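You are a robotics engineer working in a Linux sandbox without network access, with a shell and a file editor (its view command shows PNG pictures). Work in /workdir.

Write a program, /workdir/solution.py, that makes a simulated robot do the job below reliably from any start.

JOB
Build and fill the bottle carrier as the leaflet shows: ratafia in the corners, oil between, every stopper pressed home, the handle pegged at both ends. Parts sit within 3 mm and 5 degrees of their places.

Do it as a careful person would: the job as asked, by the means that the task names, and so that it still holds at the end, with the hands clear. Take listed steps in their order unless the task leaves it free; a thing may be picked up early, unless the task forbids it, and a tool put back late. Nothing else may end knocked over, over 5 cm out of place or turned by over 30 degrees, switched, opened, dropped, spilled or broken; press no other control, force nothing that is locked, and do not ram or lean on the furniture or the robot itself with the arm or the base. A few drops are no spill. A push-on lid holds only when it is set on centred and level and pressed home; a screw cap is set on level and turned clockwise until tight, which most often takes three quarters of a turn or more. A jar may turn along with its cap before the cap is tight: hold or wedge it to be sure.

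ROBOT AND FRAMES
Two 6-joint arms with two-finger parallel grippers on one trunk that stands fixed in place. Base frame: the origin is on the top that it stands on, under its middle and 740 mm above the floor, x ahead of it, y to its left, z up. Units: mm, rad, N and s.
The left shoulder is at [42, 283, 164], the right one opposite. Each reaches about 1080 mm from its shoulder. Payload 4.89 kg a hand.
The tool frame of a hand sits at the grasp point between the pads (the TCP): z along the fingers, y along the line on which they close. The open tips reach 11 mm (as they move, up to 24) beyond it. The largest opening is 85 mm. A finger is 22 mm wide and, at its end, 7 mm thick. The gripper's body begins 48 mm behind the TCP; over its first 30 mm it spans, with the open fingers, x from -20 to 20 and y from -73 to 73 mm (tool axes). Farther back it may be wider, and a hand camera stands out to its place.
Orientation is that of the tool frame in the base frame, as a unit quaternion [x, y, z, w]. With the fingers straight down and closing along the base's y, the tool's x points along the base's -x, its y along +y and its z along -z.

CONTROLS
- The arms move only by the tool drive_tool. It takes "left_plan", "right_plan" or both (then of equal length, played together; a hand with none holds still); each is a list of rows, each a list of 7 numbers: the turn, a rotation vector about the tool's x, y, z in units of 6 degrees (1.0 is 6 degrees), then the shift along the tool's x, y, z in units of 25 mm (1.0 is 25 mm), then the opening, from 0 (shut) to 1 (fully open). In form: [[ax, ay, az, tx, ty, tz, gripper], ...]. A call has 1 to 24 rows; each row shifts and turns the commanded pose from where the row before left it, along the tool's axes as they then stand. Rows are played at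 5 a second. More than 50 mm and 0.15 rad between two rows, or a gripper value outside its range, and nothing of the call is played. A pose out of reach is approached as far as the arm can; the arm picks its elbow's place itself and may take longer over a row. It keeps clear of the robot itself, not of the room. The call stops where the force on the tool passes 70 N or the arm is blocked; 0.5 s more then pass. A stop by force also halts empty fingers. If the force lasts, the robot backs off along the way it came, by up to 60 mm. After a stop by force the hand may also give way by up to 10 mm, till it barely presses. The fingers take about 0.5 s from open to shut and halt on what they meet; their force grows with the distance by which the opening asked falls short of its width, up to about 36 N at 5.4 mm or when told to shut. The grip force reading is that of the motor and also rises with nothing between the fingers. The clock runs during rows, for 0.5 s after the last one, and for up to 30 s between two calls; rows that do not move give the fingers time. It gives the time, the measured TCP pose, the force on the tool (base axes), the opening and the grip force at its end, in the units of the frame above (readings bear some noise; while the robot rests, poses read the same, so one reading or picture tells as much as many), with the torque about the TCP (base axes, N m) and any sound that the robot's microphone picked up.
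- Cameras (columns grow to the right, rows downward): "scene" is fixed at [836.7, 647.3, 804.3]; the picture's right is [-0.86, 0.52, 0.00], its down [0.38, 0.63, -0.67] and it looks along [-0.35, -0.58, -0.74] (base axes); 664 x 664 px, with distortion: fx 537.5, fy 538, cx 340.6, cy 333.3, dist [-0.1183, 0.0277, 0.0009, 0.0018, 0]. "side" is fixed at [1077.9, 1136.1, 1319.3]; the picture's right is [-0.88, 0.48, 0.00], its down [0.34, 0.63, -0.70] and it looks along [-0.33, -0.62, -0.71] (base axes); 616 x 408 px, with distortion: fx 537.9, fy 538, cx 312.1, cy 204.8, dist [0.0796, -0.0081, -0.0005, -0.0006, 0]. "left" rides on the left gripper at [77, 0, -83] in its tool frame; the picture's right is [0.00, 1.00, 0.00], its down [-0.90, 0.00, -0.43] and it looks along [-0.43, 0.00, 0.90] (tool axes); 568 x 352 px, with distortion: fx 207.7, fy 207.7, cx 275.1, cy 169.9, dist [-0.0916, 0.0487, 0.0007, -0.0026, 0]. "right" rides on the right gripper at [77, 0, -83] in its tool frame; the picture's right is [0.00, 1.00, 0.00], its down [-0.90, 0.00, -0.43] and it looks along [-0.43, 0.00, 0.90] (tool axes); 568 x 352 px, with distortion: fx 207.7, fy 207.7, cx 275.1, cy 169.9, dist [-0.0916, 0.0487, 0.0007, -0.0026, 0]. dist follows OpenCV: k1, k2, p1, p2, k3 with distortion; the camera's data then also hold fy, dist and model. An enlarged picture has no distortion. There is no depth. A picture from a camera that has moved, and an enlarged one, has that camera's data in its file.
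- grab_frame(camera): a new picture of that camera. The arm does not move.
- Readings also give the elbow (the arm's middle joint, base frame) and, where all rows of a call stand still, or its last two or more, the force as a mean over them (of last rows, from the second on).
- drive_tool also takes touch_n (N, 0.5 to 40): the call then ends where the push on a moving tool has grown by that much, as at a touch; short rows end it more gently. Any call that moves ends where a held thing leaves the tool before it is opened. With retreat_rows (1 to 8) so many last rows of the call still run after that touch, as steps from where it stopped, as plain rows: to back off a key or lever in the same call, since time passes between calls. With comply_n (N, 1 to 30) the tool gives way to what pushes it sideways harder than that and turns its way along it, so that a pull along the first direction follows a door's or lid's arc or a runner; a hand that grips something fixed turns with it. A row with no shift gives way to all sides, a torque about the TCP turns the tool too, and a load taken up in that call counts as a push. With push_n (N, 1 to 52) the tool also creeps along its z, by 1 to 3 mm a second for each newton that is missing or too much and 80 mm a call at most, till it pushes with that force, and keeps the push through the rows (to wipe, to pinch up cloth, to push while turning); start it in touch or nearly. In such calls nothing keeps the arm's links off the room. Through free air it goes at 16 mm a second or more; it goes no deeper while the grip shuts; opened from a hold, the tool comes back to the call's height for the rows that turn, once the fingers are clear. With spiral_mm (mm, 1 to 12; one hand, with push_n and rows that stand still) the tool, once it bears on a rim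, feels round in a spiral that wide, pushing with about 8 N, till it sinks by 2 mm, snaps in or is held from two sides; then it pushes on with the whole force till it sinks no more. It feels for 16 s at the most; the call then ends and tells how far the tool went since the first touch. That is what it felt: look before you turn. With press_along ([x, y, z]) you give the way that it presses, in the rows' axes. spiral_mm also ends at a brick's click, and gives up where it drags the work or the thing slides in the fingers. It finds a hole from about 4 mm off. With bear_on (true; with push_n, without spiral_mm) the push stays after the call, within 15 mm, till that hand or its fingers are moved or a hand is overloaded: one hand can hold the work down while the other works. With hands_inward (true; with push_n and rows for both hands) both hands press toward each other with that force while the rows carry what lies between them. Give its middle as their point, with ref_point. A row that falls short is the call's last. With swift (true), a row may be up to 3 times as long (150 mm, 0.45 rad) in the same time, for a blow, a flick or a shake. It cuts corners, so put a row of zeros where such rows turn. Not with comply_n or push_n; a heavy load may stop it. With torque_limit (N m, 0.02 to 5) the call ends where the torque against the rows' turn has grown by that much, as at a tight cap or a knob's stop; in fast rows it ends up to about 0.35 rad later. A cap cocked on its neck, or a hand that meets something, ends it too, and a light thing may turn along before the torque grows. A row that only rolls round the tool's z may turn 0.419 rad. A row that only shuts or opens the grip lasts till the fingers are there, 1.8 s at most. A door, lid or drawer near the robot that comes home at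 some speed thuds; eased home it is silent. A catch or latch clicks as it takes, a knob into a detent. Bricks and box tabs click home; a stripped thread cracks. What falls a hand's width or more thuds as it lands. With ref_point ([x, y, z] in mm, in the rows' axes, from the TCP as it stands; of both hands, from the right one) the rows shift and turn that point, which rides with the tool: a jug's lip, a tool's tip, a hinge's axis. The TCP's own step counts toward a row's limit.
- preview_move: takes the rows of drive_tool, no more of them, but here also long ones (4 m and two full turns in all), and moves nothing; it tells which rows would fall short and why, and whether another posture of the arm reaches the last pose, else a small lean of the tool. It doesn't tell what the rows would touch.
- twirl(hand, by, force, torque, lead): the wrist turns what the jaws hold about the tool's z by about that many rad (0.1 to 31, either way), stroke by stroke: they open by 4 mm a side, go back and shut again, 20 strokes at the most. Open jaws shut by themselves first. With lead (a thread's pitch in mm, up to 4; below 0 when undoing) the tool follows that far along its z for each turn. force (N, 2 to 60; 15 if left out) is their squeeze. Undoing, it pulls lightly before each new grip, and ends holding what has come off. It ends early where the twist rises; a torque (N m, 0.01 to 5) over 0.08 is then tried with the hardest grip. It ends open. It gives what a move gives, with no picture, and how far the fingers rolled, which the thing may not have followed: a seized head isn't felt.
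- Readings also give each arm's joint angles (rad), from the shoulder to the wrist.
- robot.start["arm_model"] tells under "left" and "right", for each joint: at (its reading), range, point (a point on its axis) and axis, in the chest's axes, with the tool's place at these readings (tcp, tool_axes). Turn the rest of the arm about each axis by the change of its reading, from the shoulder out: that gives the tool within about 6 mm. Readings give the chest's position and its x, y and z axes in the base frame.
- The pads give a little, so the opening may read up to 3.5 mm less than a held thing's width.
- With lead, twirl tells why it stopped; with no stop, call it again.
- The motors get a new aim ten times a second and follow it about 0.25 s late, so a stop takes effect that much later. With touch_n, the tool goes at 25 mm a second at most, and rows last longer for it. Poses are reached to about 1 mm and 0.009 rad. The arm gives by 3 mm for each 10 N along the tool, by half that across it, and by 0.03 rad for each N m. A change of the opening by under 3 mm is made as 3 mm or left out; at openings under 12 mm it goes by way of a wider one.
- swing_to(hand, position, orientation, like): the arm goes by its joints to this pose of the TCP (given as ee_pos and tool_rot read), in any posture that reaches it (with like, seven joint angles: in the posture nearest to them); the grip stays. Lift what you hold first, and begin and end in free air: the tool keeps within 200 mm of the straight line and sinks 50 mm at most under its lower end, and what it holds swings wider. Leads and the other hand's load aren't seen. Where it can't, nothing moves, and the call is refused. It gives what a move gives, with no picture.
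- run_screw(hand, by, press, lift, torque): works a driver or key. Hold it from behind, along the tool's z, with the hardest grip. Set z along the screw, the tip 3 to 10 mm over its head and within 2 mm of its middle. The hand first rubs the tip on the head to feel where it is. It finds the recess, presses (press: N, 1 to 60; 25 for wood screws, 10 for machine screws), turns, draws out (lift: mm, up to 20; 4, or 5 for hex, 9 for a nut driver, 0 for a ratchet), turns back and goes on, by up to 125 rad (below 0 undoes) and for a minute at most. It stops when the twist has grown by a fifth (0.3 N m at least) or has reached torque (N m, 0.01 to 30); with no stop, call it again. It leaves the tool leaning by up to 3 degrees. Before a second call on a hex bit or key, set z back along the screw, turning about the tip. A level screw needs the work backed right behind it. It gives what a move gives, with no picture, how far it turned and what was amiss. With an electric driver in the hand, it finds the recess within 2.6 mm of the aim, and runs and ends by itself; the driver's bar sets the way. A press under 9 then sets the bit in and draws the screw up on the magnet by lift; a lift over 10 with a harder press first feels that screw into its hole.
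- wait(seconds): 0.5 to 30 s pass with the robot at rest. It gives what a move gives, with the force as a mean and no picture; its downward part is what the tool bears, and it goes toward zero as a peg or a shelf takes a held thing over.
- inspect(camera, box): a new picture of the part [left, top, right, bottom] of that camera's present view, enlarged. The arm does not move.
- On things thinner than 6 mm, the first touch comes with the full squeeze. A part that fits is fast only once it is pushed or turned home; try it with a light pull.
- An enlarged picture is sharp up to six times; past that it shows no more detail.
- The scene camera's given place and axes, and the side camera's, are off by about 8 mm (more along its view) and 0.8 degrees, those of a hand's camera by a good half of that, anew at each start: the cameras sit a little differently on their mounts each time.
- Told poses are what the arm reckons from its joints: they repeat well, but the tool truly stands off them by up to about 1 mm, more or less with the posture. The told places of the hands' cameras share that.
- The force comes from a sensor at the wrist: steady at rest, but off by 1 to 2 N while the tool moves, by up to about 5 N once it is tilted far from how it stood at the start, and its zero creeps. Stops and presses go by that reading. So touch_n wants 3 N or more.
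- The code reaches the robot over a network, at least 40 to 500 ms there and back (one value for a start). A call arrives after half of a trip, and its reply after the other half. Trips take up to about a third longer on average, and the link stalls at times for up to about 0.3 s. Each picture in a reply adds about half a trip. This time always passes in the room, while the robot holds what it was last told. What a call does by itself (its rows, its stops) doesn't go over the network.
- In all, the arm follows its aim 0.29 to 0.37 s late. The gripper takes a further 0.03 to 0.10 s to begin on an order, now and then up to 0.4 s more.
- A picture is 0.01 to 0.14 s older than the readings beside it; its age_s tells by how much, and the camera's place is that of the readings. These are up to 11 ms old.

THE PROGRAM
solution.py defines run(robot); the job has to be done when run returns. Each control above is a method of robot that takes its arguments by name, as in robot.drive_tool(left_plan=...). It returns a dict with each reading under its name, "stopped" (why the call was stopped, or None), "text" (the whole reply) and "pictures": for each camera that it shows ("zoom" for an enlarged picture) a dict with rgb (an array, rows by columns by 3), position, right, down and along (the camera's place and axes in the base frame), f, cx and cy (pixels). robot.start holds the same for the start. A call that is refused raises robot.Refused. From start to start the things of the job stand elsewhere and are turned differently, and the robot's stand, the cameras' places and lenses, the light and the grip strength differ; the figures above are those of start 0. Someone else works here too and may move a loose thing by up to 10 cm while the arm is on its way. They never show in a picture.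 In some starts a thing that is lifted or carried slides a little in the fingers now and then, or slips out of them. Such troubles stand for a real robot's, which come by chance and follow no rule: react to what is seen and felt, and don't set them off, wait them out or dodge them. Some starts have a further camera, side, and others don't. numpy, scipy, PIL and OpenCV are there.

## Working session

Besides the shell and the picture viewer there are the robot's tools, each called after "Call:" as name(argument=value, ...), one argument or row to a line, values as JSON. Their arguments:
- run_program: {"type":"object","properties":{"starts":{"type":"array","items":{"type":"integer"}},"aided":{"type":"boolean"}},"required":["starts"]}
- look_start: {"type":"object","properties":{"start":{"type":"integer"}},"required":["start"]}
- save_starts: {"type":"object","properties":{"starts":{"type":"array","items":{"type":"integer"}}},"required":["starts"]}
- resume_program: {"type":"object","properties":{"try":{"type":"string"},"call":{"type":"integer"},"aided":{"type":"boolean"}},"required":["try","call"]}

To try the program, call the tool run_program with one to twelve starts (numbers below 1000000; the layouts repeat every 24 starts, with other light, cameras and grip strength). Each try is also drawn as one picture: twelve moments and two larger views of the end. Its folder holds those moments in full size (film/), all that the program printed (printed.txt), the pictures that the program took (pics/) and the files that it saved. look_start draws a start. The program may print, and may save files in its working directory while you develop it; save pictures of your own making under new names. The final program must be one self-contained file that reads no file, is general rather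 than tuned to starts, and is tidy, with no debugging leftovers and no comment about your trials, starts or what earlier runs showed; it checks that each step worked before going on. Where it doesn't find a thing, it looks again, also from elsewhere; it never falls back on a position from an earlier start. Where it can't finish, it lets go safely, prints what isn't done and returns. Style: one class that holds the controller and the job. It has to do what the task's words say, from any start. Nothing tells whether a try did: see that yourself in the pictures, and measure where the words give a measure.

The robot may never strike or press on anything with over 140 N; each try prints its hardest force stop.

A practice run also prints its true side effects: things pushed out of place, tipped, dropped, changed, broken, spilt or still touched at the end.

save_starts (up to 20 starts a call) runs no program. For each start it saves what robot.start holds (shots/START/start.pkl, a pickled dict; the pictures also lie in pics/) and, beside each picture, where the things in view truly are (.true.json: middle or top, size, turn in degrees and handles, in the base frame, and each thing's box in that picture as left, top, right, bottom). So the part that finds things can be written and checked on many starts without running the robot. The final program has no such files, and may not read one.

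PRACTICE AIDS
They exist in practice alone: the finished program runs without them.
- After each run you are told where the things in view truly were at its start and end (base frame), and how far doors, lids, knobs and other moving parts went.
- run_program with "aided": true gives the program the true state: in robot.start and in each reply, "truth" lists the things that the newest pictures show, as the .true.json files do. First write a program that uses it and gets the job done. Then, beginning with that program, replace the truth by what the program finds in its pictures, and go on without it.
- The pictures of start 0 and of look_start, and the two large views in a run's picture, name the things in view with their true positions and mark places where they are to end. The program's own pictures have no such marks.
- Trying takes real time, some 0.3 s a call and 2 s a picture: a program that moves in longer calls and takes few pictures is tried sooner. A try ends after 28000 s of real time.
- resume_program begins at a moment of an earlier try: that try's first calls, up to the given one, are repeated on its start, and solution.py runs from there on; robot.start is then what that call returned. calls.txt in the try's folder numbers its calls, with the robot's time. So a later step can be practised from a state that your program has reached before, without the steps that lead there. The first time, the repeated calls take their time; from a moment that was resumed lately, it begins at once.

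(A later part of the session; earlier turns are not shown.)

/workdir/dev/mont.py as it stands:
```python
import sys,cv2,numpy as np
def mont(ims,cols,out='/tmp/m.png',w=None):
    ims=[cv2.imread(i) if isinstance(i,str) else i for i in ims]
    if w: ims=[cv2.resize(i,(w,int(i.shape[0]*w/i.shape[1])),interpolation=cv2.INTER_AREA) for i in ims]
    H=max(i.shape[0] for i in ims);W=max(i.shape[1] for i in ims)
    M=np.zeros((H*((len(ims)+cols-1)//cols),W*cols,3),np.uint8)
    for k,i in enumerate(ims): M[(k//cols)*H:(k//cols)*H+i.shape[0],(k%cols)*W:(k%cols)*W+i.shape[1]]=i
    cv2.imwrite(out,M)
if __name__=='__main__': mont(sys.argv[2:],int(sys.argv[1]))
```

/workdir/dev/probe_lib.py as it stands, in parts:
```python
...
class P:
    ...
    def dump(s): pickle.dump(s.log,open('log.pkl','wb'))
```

View /tmp/m1.png

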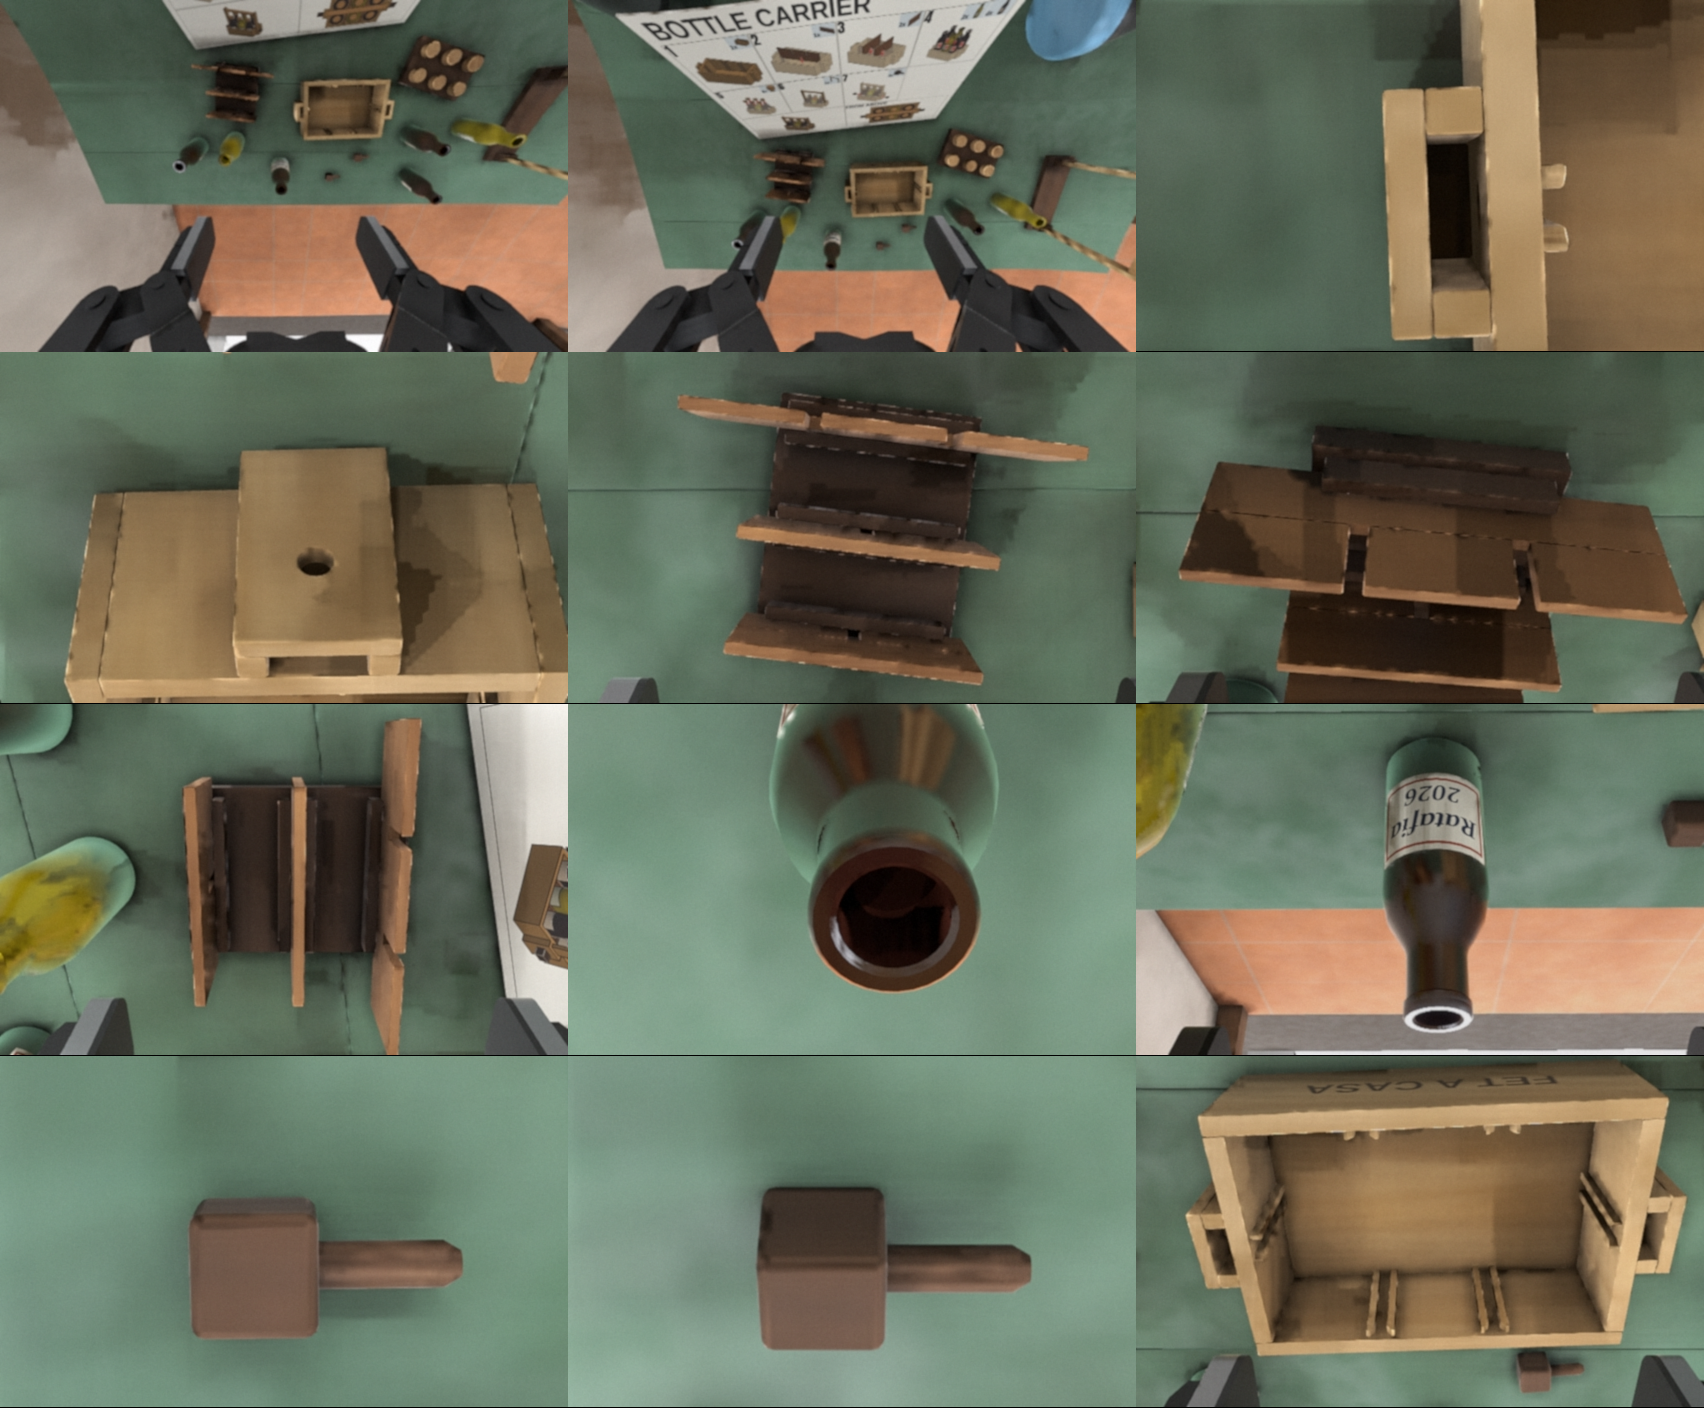

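View /tmp/m.png

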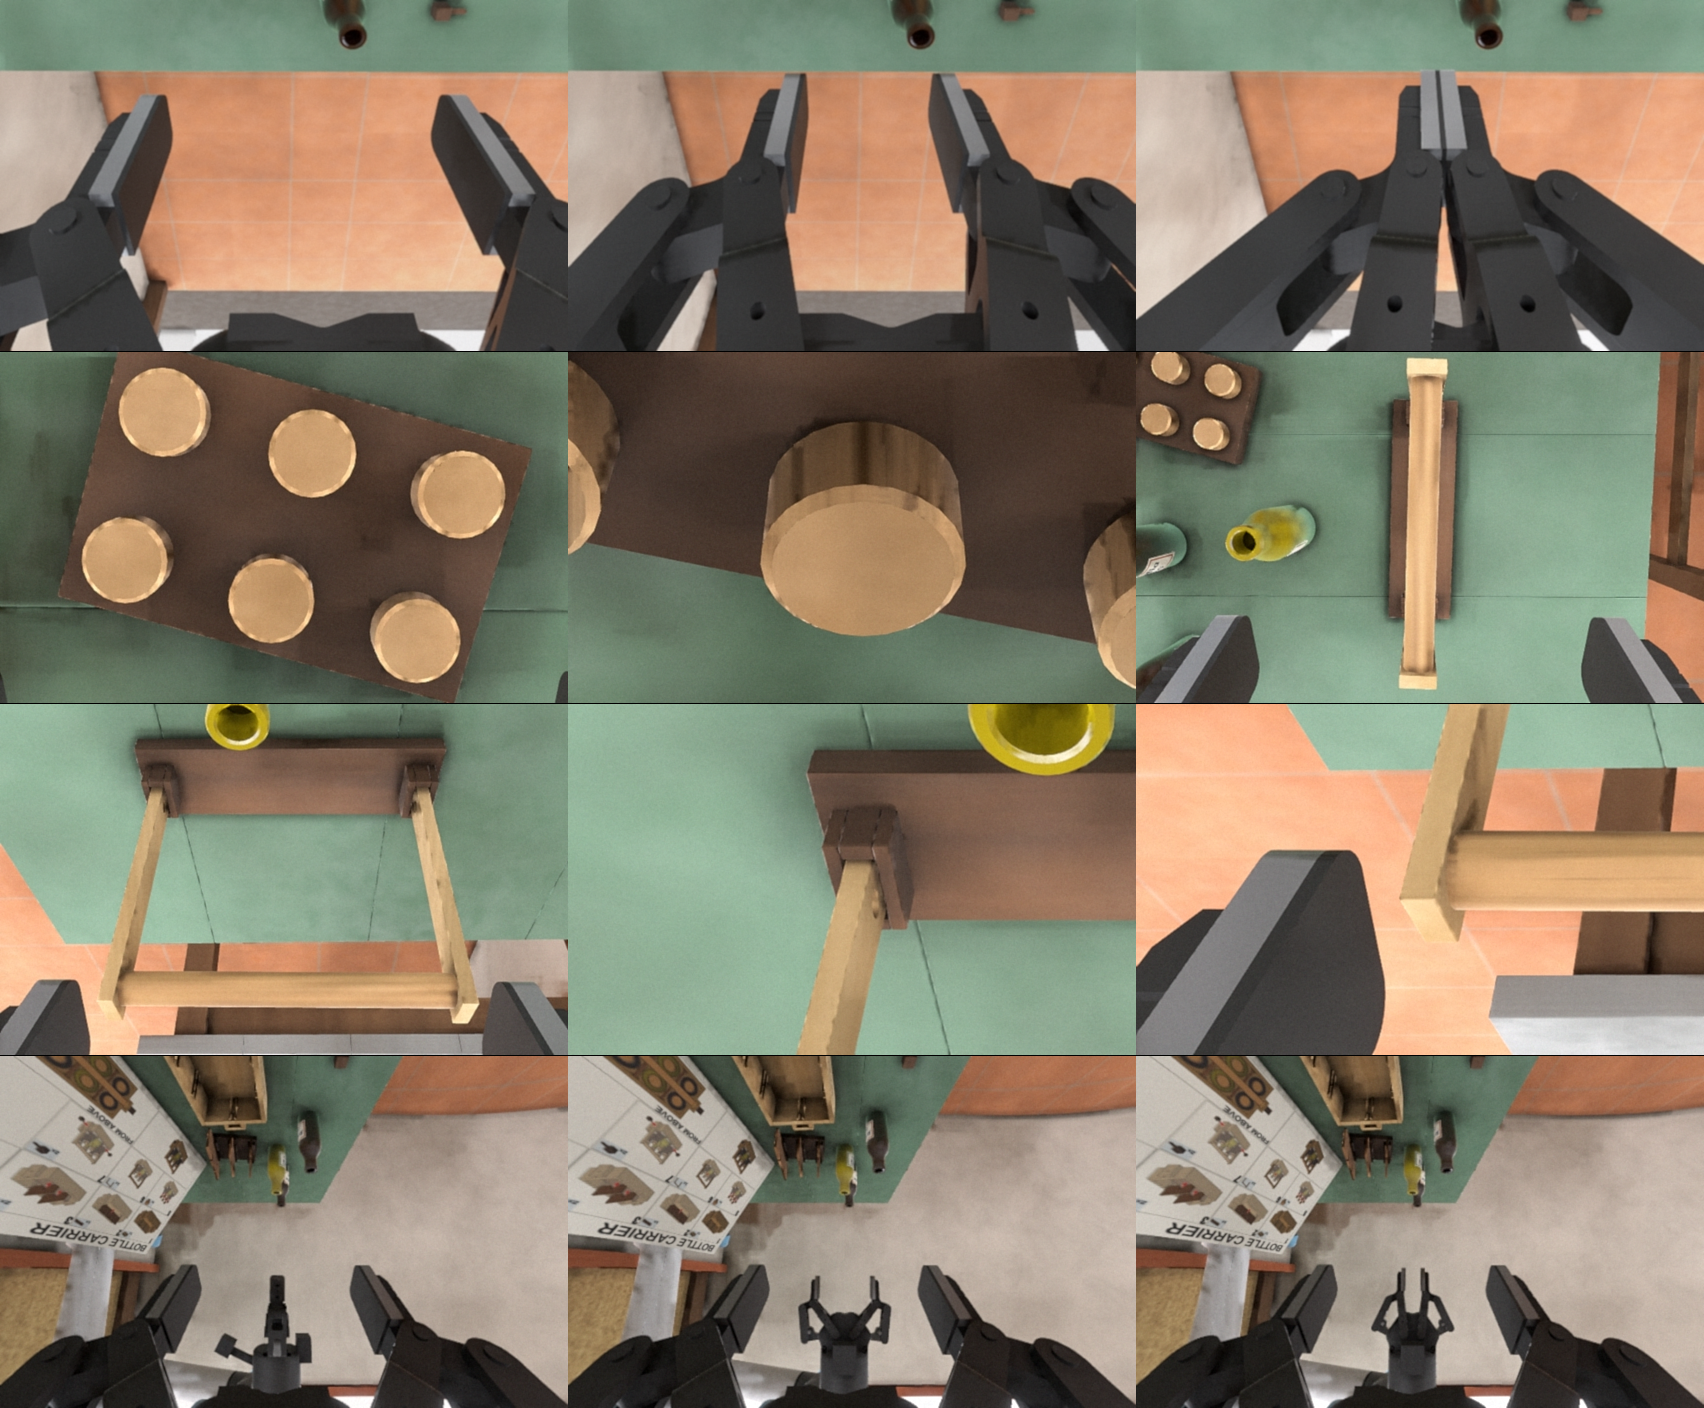

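```bash
cd /workdir; cat > /tmp/b.py <<'E'
import pickle,numpy as np
from scipy.spatial.transform import Rotation as Rot
np.set_printoptions(precision=3,suppress=True,linewidth=200)
for run in ('004_start0','005_start3'):
  L=pickle.load(open(f'runs/{run}/log.pkl','rb'))
  for h in('left','right'):
    A=[]
    for p in L:
        if p['cam']!=h: continue
        r=p['read'];R=Rot.from_quat(r[h+'_tool_rot']).as_matrix();t=np.array(r[h+'_ee_pos'])
        C=np.array([p['right'],p['down'],p['along']]).T
        A.append([*(R.T@(p['position']-t)),*np.degrees(Rot.from_matrix(R.T@C@Rot.from_euler('z',-90,degrees=True).as_matrix()).as_rotvec())])
    if A: A=np.array(A);print(run,h,A.mean(0),A.std(0),len(A))
for s in range(6):
    d=pickle.load(open(f'shots/{s}/start.pkl','rb'))
    for h in('left','right'):
        p=d['pictures'][h];r=d;R=Rot.from_quat(r[h+'_tool_rot']).as_matrix();t=np.array(r[h+'_ee_pos'])
        C=np.array([p['right'],p['down'],p['along']]).T
        print(s,h,R.T@(p['position']-t),np.degrees(Rot.from_matrix(R.T@C@Rot.from_euler('z',-90,degrees=True).as_matrix()).as_rotvec()),p['f'],p['cx'],p['cy'],p['dist'])
E
python3 /tmp/b.py
```

```text
004_start0 left [ 76.778   0.241 -82.987  -0.033 -25.532  -0.093] [0.339 0.452 0.16  0.045 0.058 0.043] 18
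005_start3 left [ 76.927  -0.172 -83.015  -0.031 -25.532  -0.044] [0.188 0.213 0.122 0.033 0.07  0.055] 11
005_start3 right [ 77.04    0.233 -83.776  -0.066 -25.491  -0.024] [0.476 0.245 0.174 0.05  0.088 0.063] 18
0 left [ 77.    0.4 -83.1] [ -0.116 -25.473  -0.062] 207.7 275.1 169.9 [-0.092  0.049  0.001 -0.003  0.   ]
0 right [ 76.5   0.  -83.8] [ -0.145 -25.468  -0.086] 207.7 275.1 169.9 [-0.092  0.049  0.001 -0.003  0.   ]
1 left [ 76.601   0.313 -83.099] [ -0.058 -25.486  -0.067] 207.7 275.1 169.9 [-0.092  0.049  0.001 -0.003  0.   ]
1 right [ 76.6    -0.253 -83.6  ] [ -0.07  -25.525  -0.098] 207.7 275.1 169.9 [-0.092  0.049  0.001 -0.003  0.   ]
2 left [ 77.001   0.646 -83.2  ] [ -0.004 -25.379  -0.048] 207.7 275.1 169.9 [-0.092  0.049  0.001 -0.003  0.   ]
2 right [ 76.432  -0.1   -83.853] [ -0.029 -25.336  -0.029] 207.7 275.1 169.9 [-0.092  0.049  0.001 -0.003  0.   ]
3 left [ 77.2  -0.1 -83.3] [ -0.015 -25.507  -0.065] 207.7 275.1 169.9 [-0.092  0.049  0.001 -0.003  0.   ]
3 right [ 77.4   0.3 -84. ] [ -0.051 -25.537  -0.033] 207.7 275.1 169.9 [-0.092  0.049  0.001 -0.003  0.   ]
4 left [ 77.2  -0.3 -83.1] [ -0.097 -25.602   0.057] 207.7 275.1 169.9 [-0.092  0.049  0.001 -0.003  0.   ]
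4 right [ 77.133  -0.233 -83.755] [ -0.113 -25.623   0.057] 207.7 275.1 169.9 [-0.092  0.049  0.001 -0.003  0.   ]
5 left [ 77.034  -0.2   -82.954] [  0.017 -25.372  -0.056] 207.7 275.1 169.9 [-0.092  0.049  0.001 -0.003  0.   ]
5 right [ 77.      0.046 -83.3  ] [ -0.025 -25.479  -0.145] 207.7 275.1 169.9 [-0.092  0.049  0.001 -0.003  0.   ]
```

```bash
cd /workdir; cat > dev/p1_geom.py <<'E'
"""Builds and fills the bottle carrier: dividers, bottles, stoppers, handle, pegs.

Lengths are in mm, angles in rad, forces in N. A pose is a 4 x 4 matrix.
"""
from types import SimpleNamespace as Bag

import cv2
import numpy as np
from scipy import ndimage
from scipy.spatial.transform import Rotation

X, Y, Z = np.eye(3)
DEG = np.pi / 180
HANDS = ("left", "right")


# ---------------------------------------------------------------- poses

def shift(x=0.0, y=0.0, z=0.0):
    pose = np.eye(4)
    pose[:3, 3] = x, y, z
    return pose


def turn(rotvec):
    pose = np.eye(4)
    pose[:3, :3] = cv2.Rodrigues(np.asarray(rotvec, float))[0]
    return pose


def nudge(step):
    """The pose of a step [shift, rotation vector]."""
    return shift(*step[:3]) @ turn(step[3:])


def step_of(pose):
    return np.r_[pose[:3, 3], Rotation.from_matrix(pose[:3, :3]).as_rotvec()]


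def inv(pose):
    back = np.eye(4)
    back[:3, :3] = pose[:3, :3].T
    back[:3, 3] = -pose[:3, :3].T @ pose[:3, 3]
    return back


def apply(pose, points):
    return np.asarray(points, float) @ pose[:3, :3].T + pose[:3, 3]


def flat(x, y, yaw=0.0, z=0.0):
    return shift(x, y, z) @ turn(Z * yaw)


def yaw_of(pose):
    return np.arctan2(pose[1, 0], pose[0, 0])


def tilt_of(pose):
    return np.arccos(np.clip(abs(pose[2, 2]), 0, 1))


def wrap(angle, period=2 * np.pi):
    return (angle + period / 2) % period - period / 2


def unit(v):
    return v / np.maximum(np.linalg.norm(v, axis=-1, keepdims=True), 1e-9)


def apart(a, b):
    """The distance of two poses, seen from above."""
    return np.linalg.norm(a[:2, 3] - b[:2, 3])


def hand_pose(point, heading=0.0, lean=0.0):
    """Fingers down at point, the camera facing the heading; lean swings the fingers that way."""
    return flat(point[0], point[1], heading, point[2]) @ turn(Y * (np.pi - lean))


def heading_of(tool):
    return np.arctan2(-tool[0, 1], tool[1, 1])


CAMERA = shift(77, 0, -83) @ turn(Y * -25.5 * DEG) @ turn(Z * np.pi / 2)


def camera_pose(picture):
    axes = np.array([picture[k] for k in ("right", "down", "along")], float).T
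    u, _, vt = np.linalg.svd(axes)
    pose = shift(*picture["position"])
    pose[:3, :3] = u @ vt
    return pose


# ---------------------------------------------------------------- solids

def block(x0, x1, y0, y1, z0, z1):
    """A box as its middle's pose and its half sizes."""
    lo, hi = np.array([x0, y0, z0], float), np.array([x1, y1, z1], float)
    return shift(*(lo + hi) / 2), abs(hi - lo) / 2


def placed(pose, blocks):
    return [(pose @ frame, half) for frame, half in blocks]


def pack(blocks):
    frames = np.array([frame for frame, _ in blocks])
    return frames[:, :3, :3], frames[:, :3, 3], np.array([half for _, half in blocks])


def distance_to(blocks, points):
    """Signed distances, blocks by points."""
    axes, middles, halves = pack(blocks)
    out = abs((points[None] - middles[:, None]) @ axes) - halves[:, None]
    return np.linalg.norm(np.maximum(out, 0), axis=2) + np.minimum(out.max(axis=2), 0)


def hidden(eye, points, blocks, slack=1.5):
    """Which of the points lie behind a block."""
    if not blocks or not len(points):
        return np.zeros(len(points), bool)
    axes, middles, halves = pack(blocks)
    rays = points - eye
    reach = np.linalg.norm(rays, axis=1)
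    origin = (eye - middles)[:, None] @ axes
    way = unit(rays)[None] @ axes
    way[abs(way) < 1e-9] = 1e-9
    a, b = (-halves[:, None] - origin) / way, (halves[:, None] - origin) / way
    enter, leave = np.minimum(a, b).max(axis=2), np.maximum(a, b).min(axis=2)
    return ((leave > enter + 0.3) & (leave > 5) & (enter < reach - slack)).any(axis=0)
E
cat > dev/meas.py <<'E'
import pickle,sys
exec(open('/workdir/dev/p1_geom.py').read())
from mont import mont
np.set_printoptions(precision=2,suppress=True,linewidth=200)
def load(run): return {p['name']:p for p in pickle.load(open(f'/workdir/runs/{run}/log.pkl','rb'))}
def proj(p,cam,P):
    c=apply(inv(cam),P); return np.c_[p['cx']+p['f']*c[:,0]/c[:,2],p['cy']+p['f']*c[:,1]/c[:,2]]
def ortho(p,cam,plane,x0,x1,y0,y1,s,grid=5):
    xs=np.arange(x0,x1,1/s);ys=np.arange(y1,y0,-1/s);G=np.stack(np.meshgrid(xs,ys),-1).reshape(-1,2)
    uv=proj(p,cam,apply(plane,np.c_[G,np.zeros(len(G))])).astype('f4').reshape(len(ys),len(xs),2)
    im=cv2.remap(p['rgb'][:,:,::-1].copy(),uv[...,0],uv[...,1],cv2.INTER_CUBIC)
    im=(255*(im/255.)**.75).astype('u1'); o=im.copy()
    for x in range(int(np.ceil(x0/grid))*grid,int(x1)+1,grid):
        cv2.line(o,(int(round((x-x0)*s)),0),(int(round((x-x0)*s)),9999),(255,255,0),1); cv2.putText(im,str(x),(int((x-x0)*s)+2,12),0,.4,(255,255,255))
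    for y in range(int(np.ceil(y0/grid))*grid,int(y1)+1,grid):
        cv2.line(o,(0,int(round((y1-y)*s))),(9999,int(round((y1-y)*s))),(255,255,0),1); cv2.putText(im,str(y),(2,int((y1-y)*s)-2),0,.4,(255,255,255))
    return cv2.addWeighted(im,.7,o,.3,0)
def edges(p,cam,P,T,rng):
    uv=proj(p,cam,P); t=unit(proj(p,cam,P+T*.5)-uv); n=np.c_[-t[:,1],t[:,0]]
    k=np.arange(-rng,rng+.01,.5); im=cv2.GaussianBlur(np.log(p['rgb'].astype('f4')+15),(0,0),.8)
    pr=0
    for a in(-2,0,2):
        q=(uv[:,None]+n[:,None]*k[None,:,None]+t[:,None]*a).astype('f4'); pr=pr+cv2.remap(im,q[...,0],q[...,1],cv2.INTER_LINEAR)/3
    g=np.linalg.norm(pr[:,2:]-pr[:,:-2],axis=2); i=g[:,1:-1].argmax(1)+1; r=np.arange(len(P))
    d=.5*(g[r,i-1]-g[r,i+1])/np.minimum(g[r,i-1]-2*g[r,i]+g[r,i+1],-1e-9)
    off=k[i+1]+.5*np.clip(d,-1,1)
    ok=(uv[:,0]>8)&(uv[:,0]<560)&(uv[:,1]>8)&(uv[:,1]<343)&(g[r,i]>.04)
    return uv+n*off[:,None],n,ok
def seg(a,b,n=None):
    a=np.array(a,float);b=np.array(b,float);n=n or max(3,int(np.linalg.norm(b-a)/2.5));t=np.linspace(0,1,n)[:,None]
    return a+(b-a)*t,np.tile(unit(b-a),(n,1))
E
cat > /tmp/c.py <<'E'
import sys; sys.path.insert(0,'/workdir/dev')
from meas import *
from scipy.optimize import least_squares
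L=load('005_start3'); names=['r_c0','r_c1','r_c2','r_c3','r_sock','r_sock2']
def model(d):
    a,b,t,h,sx,sy,sh=d; S=[]
    for s in(-1,1):
        S+=[seg([-80,s*b,h],[80,s*b,h],50),seg([-74,s*(b-t),h],[74,s*(b-t),h],50),seg([s*(a-t),-48,h],[s*(a-t),48,h],30),seg([s*sx,-15,sh],[s*sx,15,sh],12)]
        for r in(-1,1): S+=[seg([s*a,r*22,h],[s*a,r*56,h],12),seg([s*88,r*sy,sh],[s*98,r*sy,sh],5)]
    return np.vstack([s[0] for s in S]),np.vstack([s[1] for s in S])
x=np.r_[np.zeros(6),438,37,93*DEG,85,58.5,8,58,100,17.5,58,np.zeros(6*len(names))]; x0=x.copy()
x[:3]=[-5,0,0]
def cam(x,i): return camera_pose(L[names[i]])@nudge(x[:6])@nudge(x[16+6*i:22+6*i])
# hand-picked start from the outer rim corners
obs={'r_c1':[(1200-1136,1116-1056),(1668-1136,1099-1056),(1623-1136,1343-1056),(1257-1136,1355-1056)]}
def r0(z):
    y=x.copy();y[:6]=z
    P=apply(flat(*x[6:9]),[[-85,58.5,58],[85,58.5,58],[85,-58.5,58],[-85,-58.5,58]])
    return np.r_[(proj(L['r_c1'],cam(y,1),P)-obs['r_c1']).ravel(),z[:3]/3,z[3:]/.006]
x[:6]=least_squares(r0,np.zeros(6)).x; print(x[:6])
for rng in(14,8,5,3,2.5):
    P,T=model(x[9:16]);W=flat(*x[6:9]);O=[edges(L[n],cam(x,i),apply(W,P),T@W[:3,:3].T,rng) for i,n in enumerate(names)]
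    def res(x,parts=False):
        P=apply(flat(*x[6:9]),model(x[9:16])[0]);R=[((proj(L[n],cam(x,i),P)-O[i][0])*O[i][1]).sum(1)[O[i][2]] for i,n in enumerate(names)]
        if parts: return R
        R=np.concatenate(R); c=rng/5; R=np.sign(R)*np.sqrt(np.log1p((R/c)**2))*c
        return np.r_[R,(x-x0)[16:]/np.tile([.1,.1,.1,.0003,.0003,.0003],len(names)),(x-x0)[9:16]/([.01]*7 if rng>6 else [.01,.01,1,.01,1,1,1])]
    x=least_squares(res,x,x_scale='jac').x
    print(rng,x[:3],x[3:6]/DEG,x[6:8],x[8]/DEG,x[9:16],[round(float(np.median(abs(r))),2) for r in res(x,True)])
print(x[16:].reshape(-1,6)*[1,1,1,57.3,57.3,57.3])
pickle.dump((x,names),open('/tmp/cal.pkl','wb'))
W=flat(*x[6:9])
mont([ortho(L['r_sock'],cam(x,4),W@shift(0,0,58),-104,-68,-21,21,14,2),ortho(L['r_sock2'],cam(x,5),W@shift(-100,0,0)@turn(Z*-np.pi/2)@turn(X*np.pi/2),-24,24,-2,62,9.2,4),ortho(L['r_c1'],cam(x,1),W@shift(0,-46.5,0)@turn(Z*np.pi)@turn(X*np.pi/2),0,60,0,62,9.2,4)],3)
E
python3 /tmp/c.py
```

```text
[-7.24 -4.5  -3.63  0.   -0.   -0.01]
14 [-6.85 -6.61 -2.02] [-0.37  0.15 -0.04] [438.5   37.93] 92.54540732739953 [ 85.    58.49   8.03  58.01 100.    17.52  57.99] [0.46, 0.35, 2.2, 2.0, 0.4, 2.53]
8 [-6.6  -6.48 -2.08] [-0.36  0.13 -0.16] [438.56  38.09] 92.65646297972702 [85.   58.5   8.02 58.   99.99 17.51 58.  ] [0.37, 0.23, 0.48, 0.42, 0.25, 0.52]
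5 [-5.95 -6.34 -1.77] [-0.32 -0.    0.27] [438.54  38.12] 92.18017200525499 [85.   58.51  8.19 58.   99.73 18.5  57.85] [0.26, 0.21, 0.33, 0.28, 0.18, 0.32]
3 [-5.97 -6.44 -1.8 ] [-0.34  0.    0.26] [438.5   38.15] 92.19941796155454 [85.   58.51  8.14 58.   99.77 18.48 57.83] [0.29, 0.2, 0.29, 0.26, 0.19, 0.34]
2.5 [-5.97 -6.42 -1.8 ] [-0.34  0.    0.26] [438.5   38.15] 92.19929718054284 [85.   58.51  8.14 58.   99.77 18.48 57.84] [0.28, 0.19, 0.3, 0.27, 0.16, 0.31]
[[ 0.05  0.12  0.04 -0.02  0.01  0.01]
 [ 0.04 -0.03 -0.1   0.    0.   -0.  ]
 [ 0.01 -0.07  0.06  0.01  0.    0.  ]
 [-0.1  -0.02  0.    0.   -0.01  0.  ]
 [-0.01  0.07 -0.01 -0.01 -0.   -0.  ]
 [ 0.02 -0.08  0.01  0.01  0.   -0.  ]]
```

View /tmp/m.png

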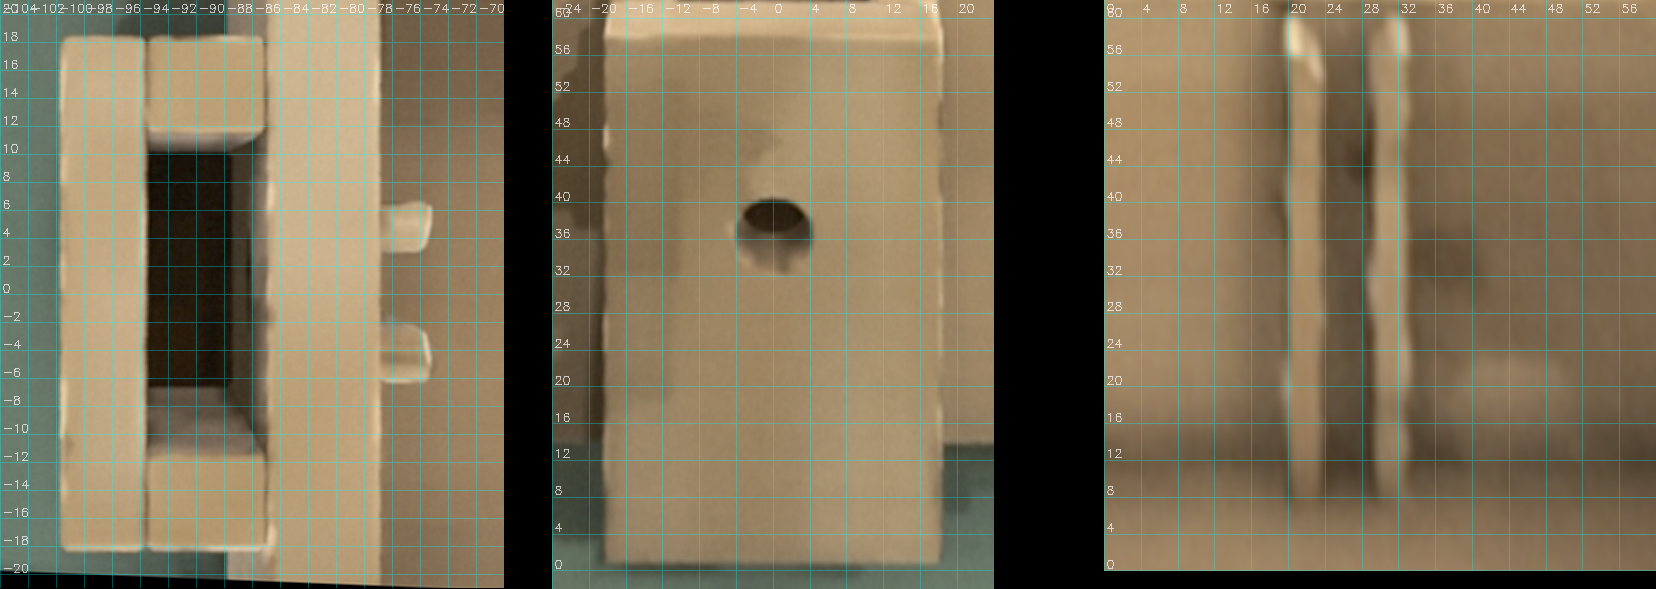

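```bash
cd /workdir; cat > /tmp/d.py <<'E'
import sys; sys.path.insert(0,'/workdir/dev')
from meas import *
L=load('005_start3'); x,names=pickle.load(open('/tmp/cal.pkl','rb'))
cam=lambda n:camera_pose(L[n])@nudge(x[:6])
tool=lambda n:camera_pose(L[n])@inv(CAMERA)@shift(0,0,.8)
V=turn(X*np.pi/2)
ims=[]
# finger side face: plane x=11 in the tool frame
for n in('r_f1','r_f0.5','r_f0'):
    print(L[n]['read']['right_width'])
    pl=np.eye(4);pl[:3,:3]=np.array([Y,Z,X]).T;pl[:3,3]=[11,0,0]
    ims.append(ortho(L[n],cam(n),tool(n)@pl,-58,58,-35,28,5.5,5))
ims.append(ortho(L['r_d1'],cam('r_d1'),flat(365,-184,83*DEG)@shift(0,2.5,0)@V,-80,80,5,68,4,5))
ims.append(ortho(L['r_b1'],cam('r_b1'),flat(584,-92,-90*DEG)@V@turn(Z*np.pi/2),-5,135,-28,28,4.5,5))
ims.append(ortho(L['r_b0'],cam('r_b0'),flat(584,-92,0,125),-20,20,-16,16,11,2))
ims.append(ortho(L['r_p0'],cam('r_p0'),flat(615,46,-90*DEG,9),-24,24,-13,13,13,2))
mont(ims,3)
E
python3 /tmp/d.py
```

```text
85.2
42.3
0.0
```

View /tmp/m.png

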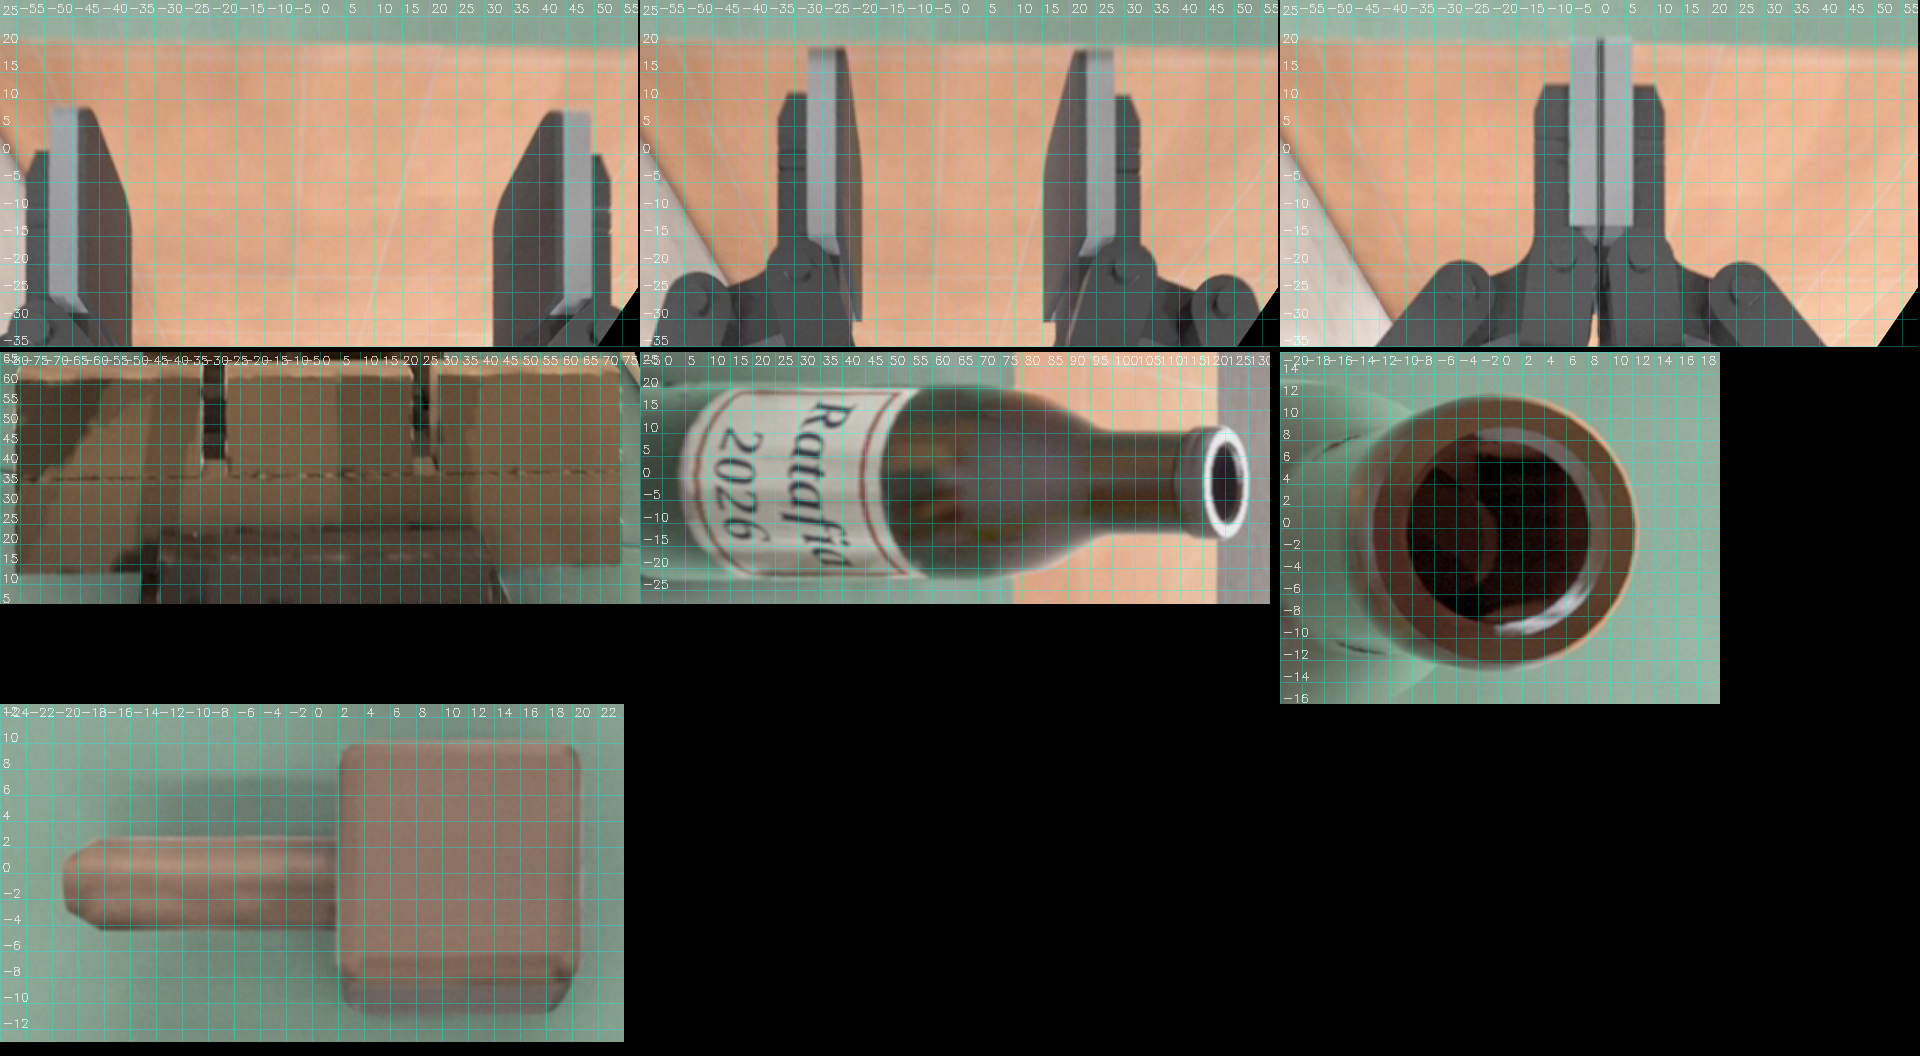

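```bash
cd /workdir; cat >> dev/meas.py <<'E'
def undist(p):
    q=dict(p);K=np.array([[p['f'],0,p['cx']],[0,p.get('fy',p['f']),p['cy']],[0,0,1]])
    if 'dist' in p: q['rgb']=cv2.undistort(p['rgb'],K,np.array(p['dist']))
    return q
def ray(p,cam,uv):
    K=np.array([[p['f'],0,p['cx']],[0,p.get('fy',p['f']),p['cy']],[0,0,1]])
    n=cv2.undistortPoints(np.array([[uv]],float),K,np.array(p.get('dist',np.zeros(5))))[0,0]
    return cam[:3,3],unit(cam[:3,:3]@np.r_[n,1])
def onz(r,z): return r[0]+r[1]*(z-r[0][2])/r[1][2]
def tri(rs):
    A=sum(np.eye(3)-np.outer(d,d) for o,d in rs);b=sum((np.eye(3)-np.outer(d,d))@o for o,d in rs);return np.linalg.solve(A,b)
def start(s): return pickle.load(open(f'/workdir/shots/{s}/start.pkl','rb'))
E
cat > /tmp/d.py <<'E'
import sys; sys.path.insert(0,'/workdir/dev')
from meas import *
L=load('005_start3'); x,names=pickle.load(open('/tmp/cal.pkl','rb'))
cam=lambda n:camera_pose(L[n])@(nudge(x[:6]) if n[0]=='r' else np.eye(4))
R=lambda n,uv:ray(L[n],cam(n),uv)
a=onz(R('r_leaf',(189,137)),3);b=onz(R('r_leaf',(394,111)),3);S=start(3)['pictures']
c=tri([R('r_leaf',(49,13)),R('l_g0',(152,191))])
print(a,b,np.linalg.norm(a-b),c,np.linalg.norm(c-a),(c-a)@unit(b-a),np.degrees(np.arcsin((c-a)[2]/np.linalg.norm(c-a))))
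ims=[]
for n in('l_g0','l_g1','l_g2'):
    r=L[n]['read'];T=shift(*r['right_ee_pos']);T[:3,:3]=Rotation.from_quat(r['right_tool_rot']).as_matrix()
    pl=np.eye(4);pl[:3,:3]=np.array([X,-Z,Y]).T if n=='l_g0' else np.array([Y,-Z,-X]).T
    ims.append(ortho(undist(L[n]),cam(n),T@pl,-110,110,-40,170,2.4,20))
S=start(15)['pictures']
for k in('scene','side'):
    p=undist(S[k]);ims.append(ortho(p,camera_pose(p),turn(X*np.pi/2) if k=='scene' else turn(Z*np.pi/2)@turn(X*np.pi/2),-250,250,-60,600,.8,50)); print(p['position'])
S=start(11)['pictures'];ims.append(S['scene']['rgb'][150:,100:,::-1])
mont(ims,3)
E
python3 /tmp/d.py
```

```text
[ 318.25 -272.65    3.  ] [257.31 214.23   3.  ] 490.67362716433325 [ 164.33 -311.64  237.62] 283.30033913664465 -19.567933785375253 55.91056286650988
[-140.3 -438.3  901.2]
[ 738.1 -196.5  857.6]
```

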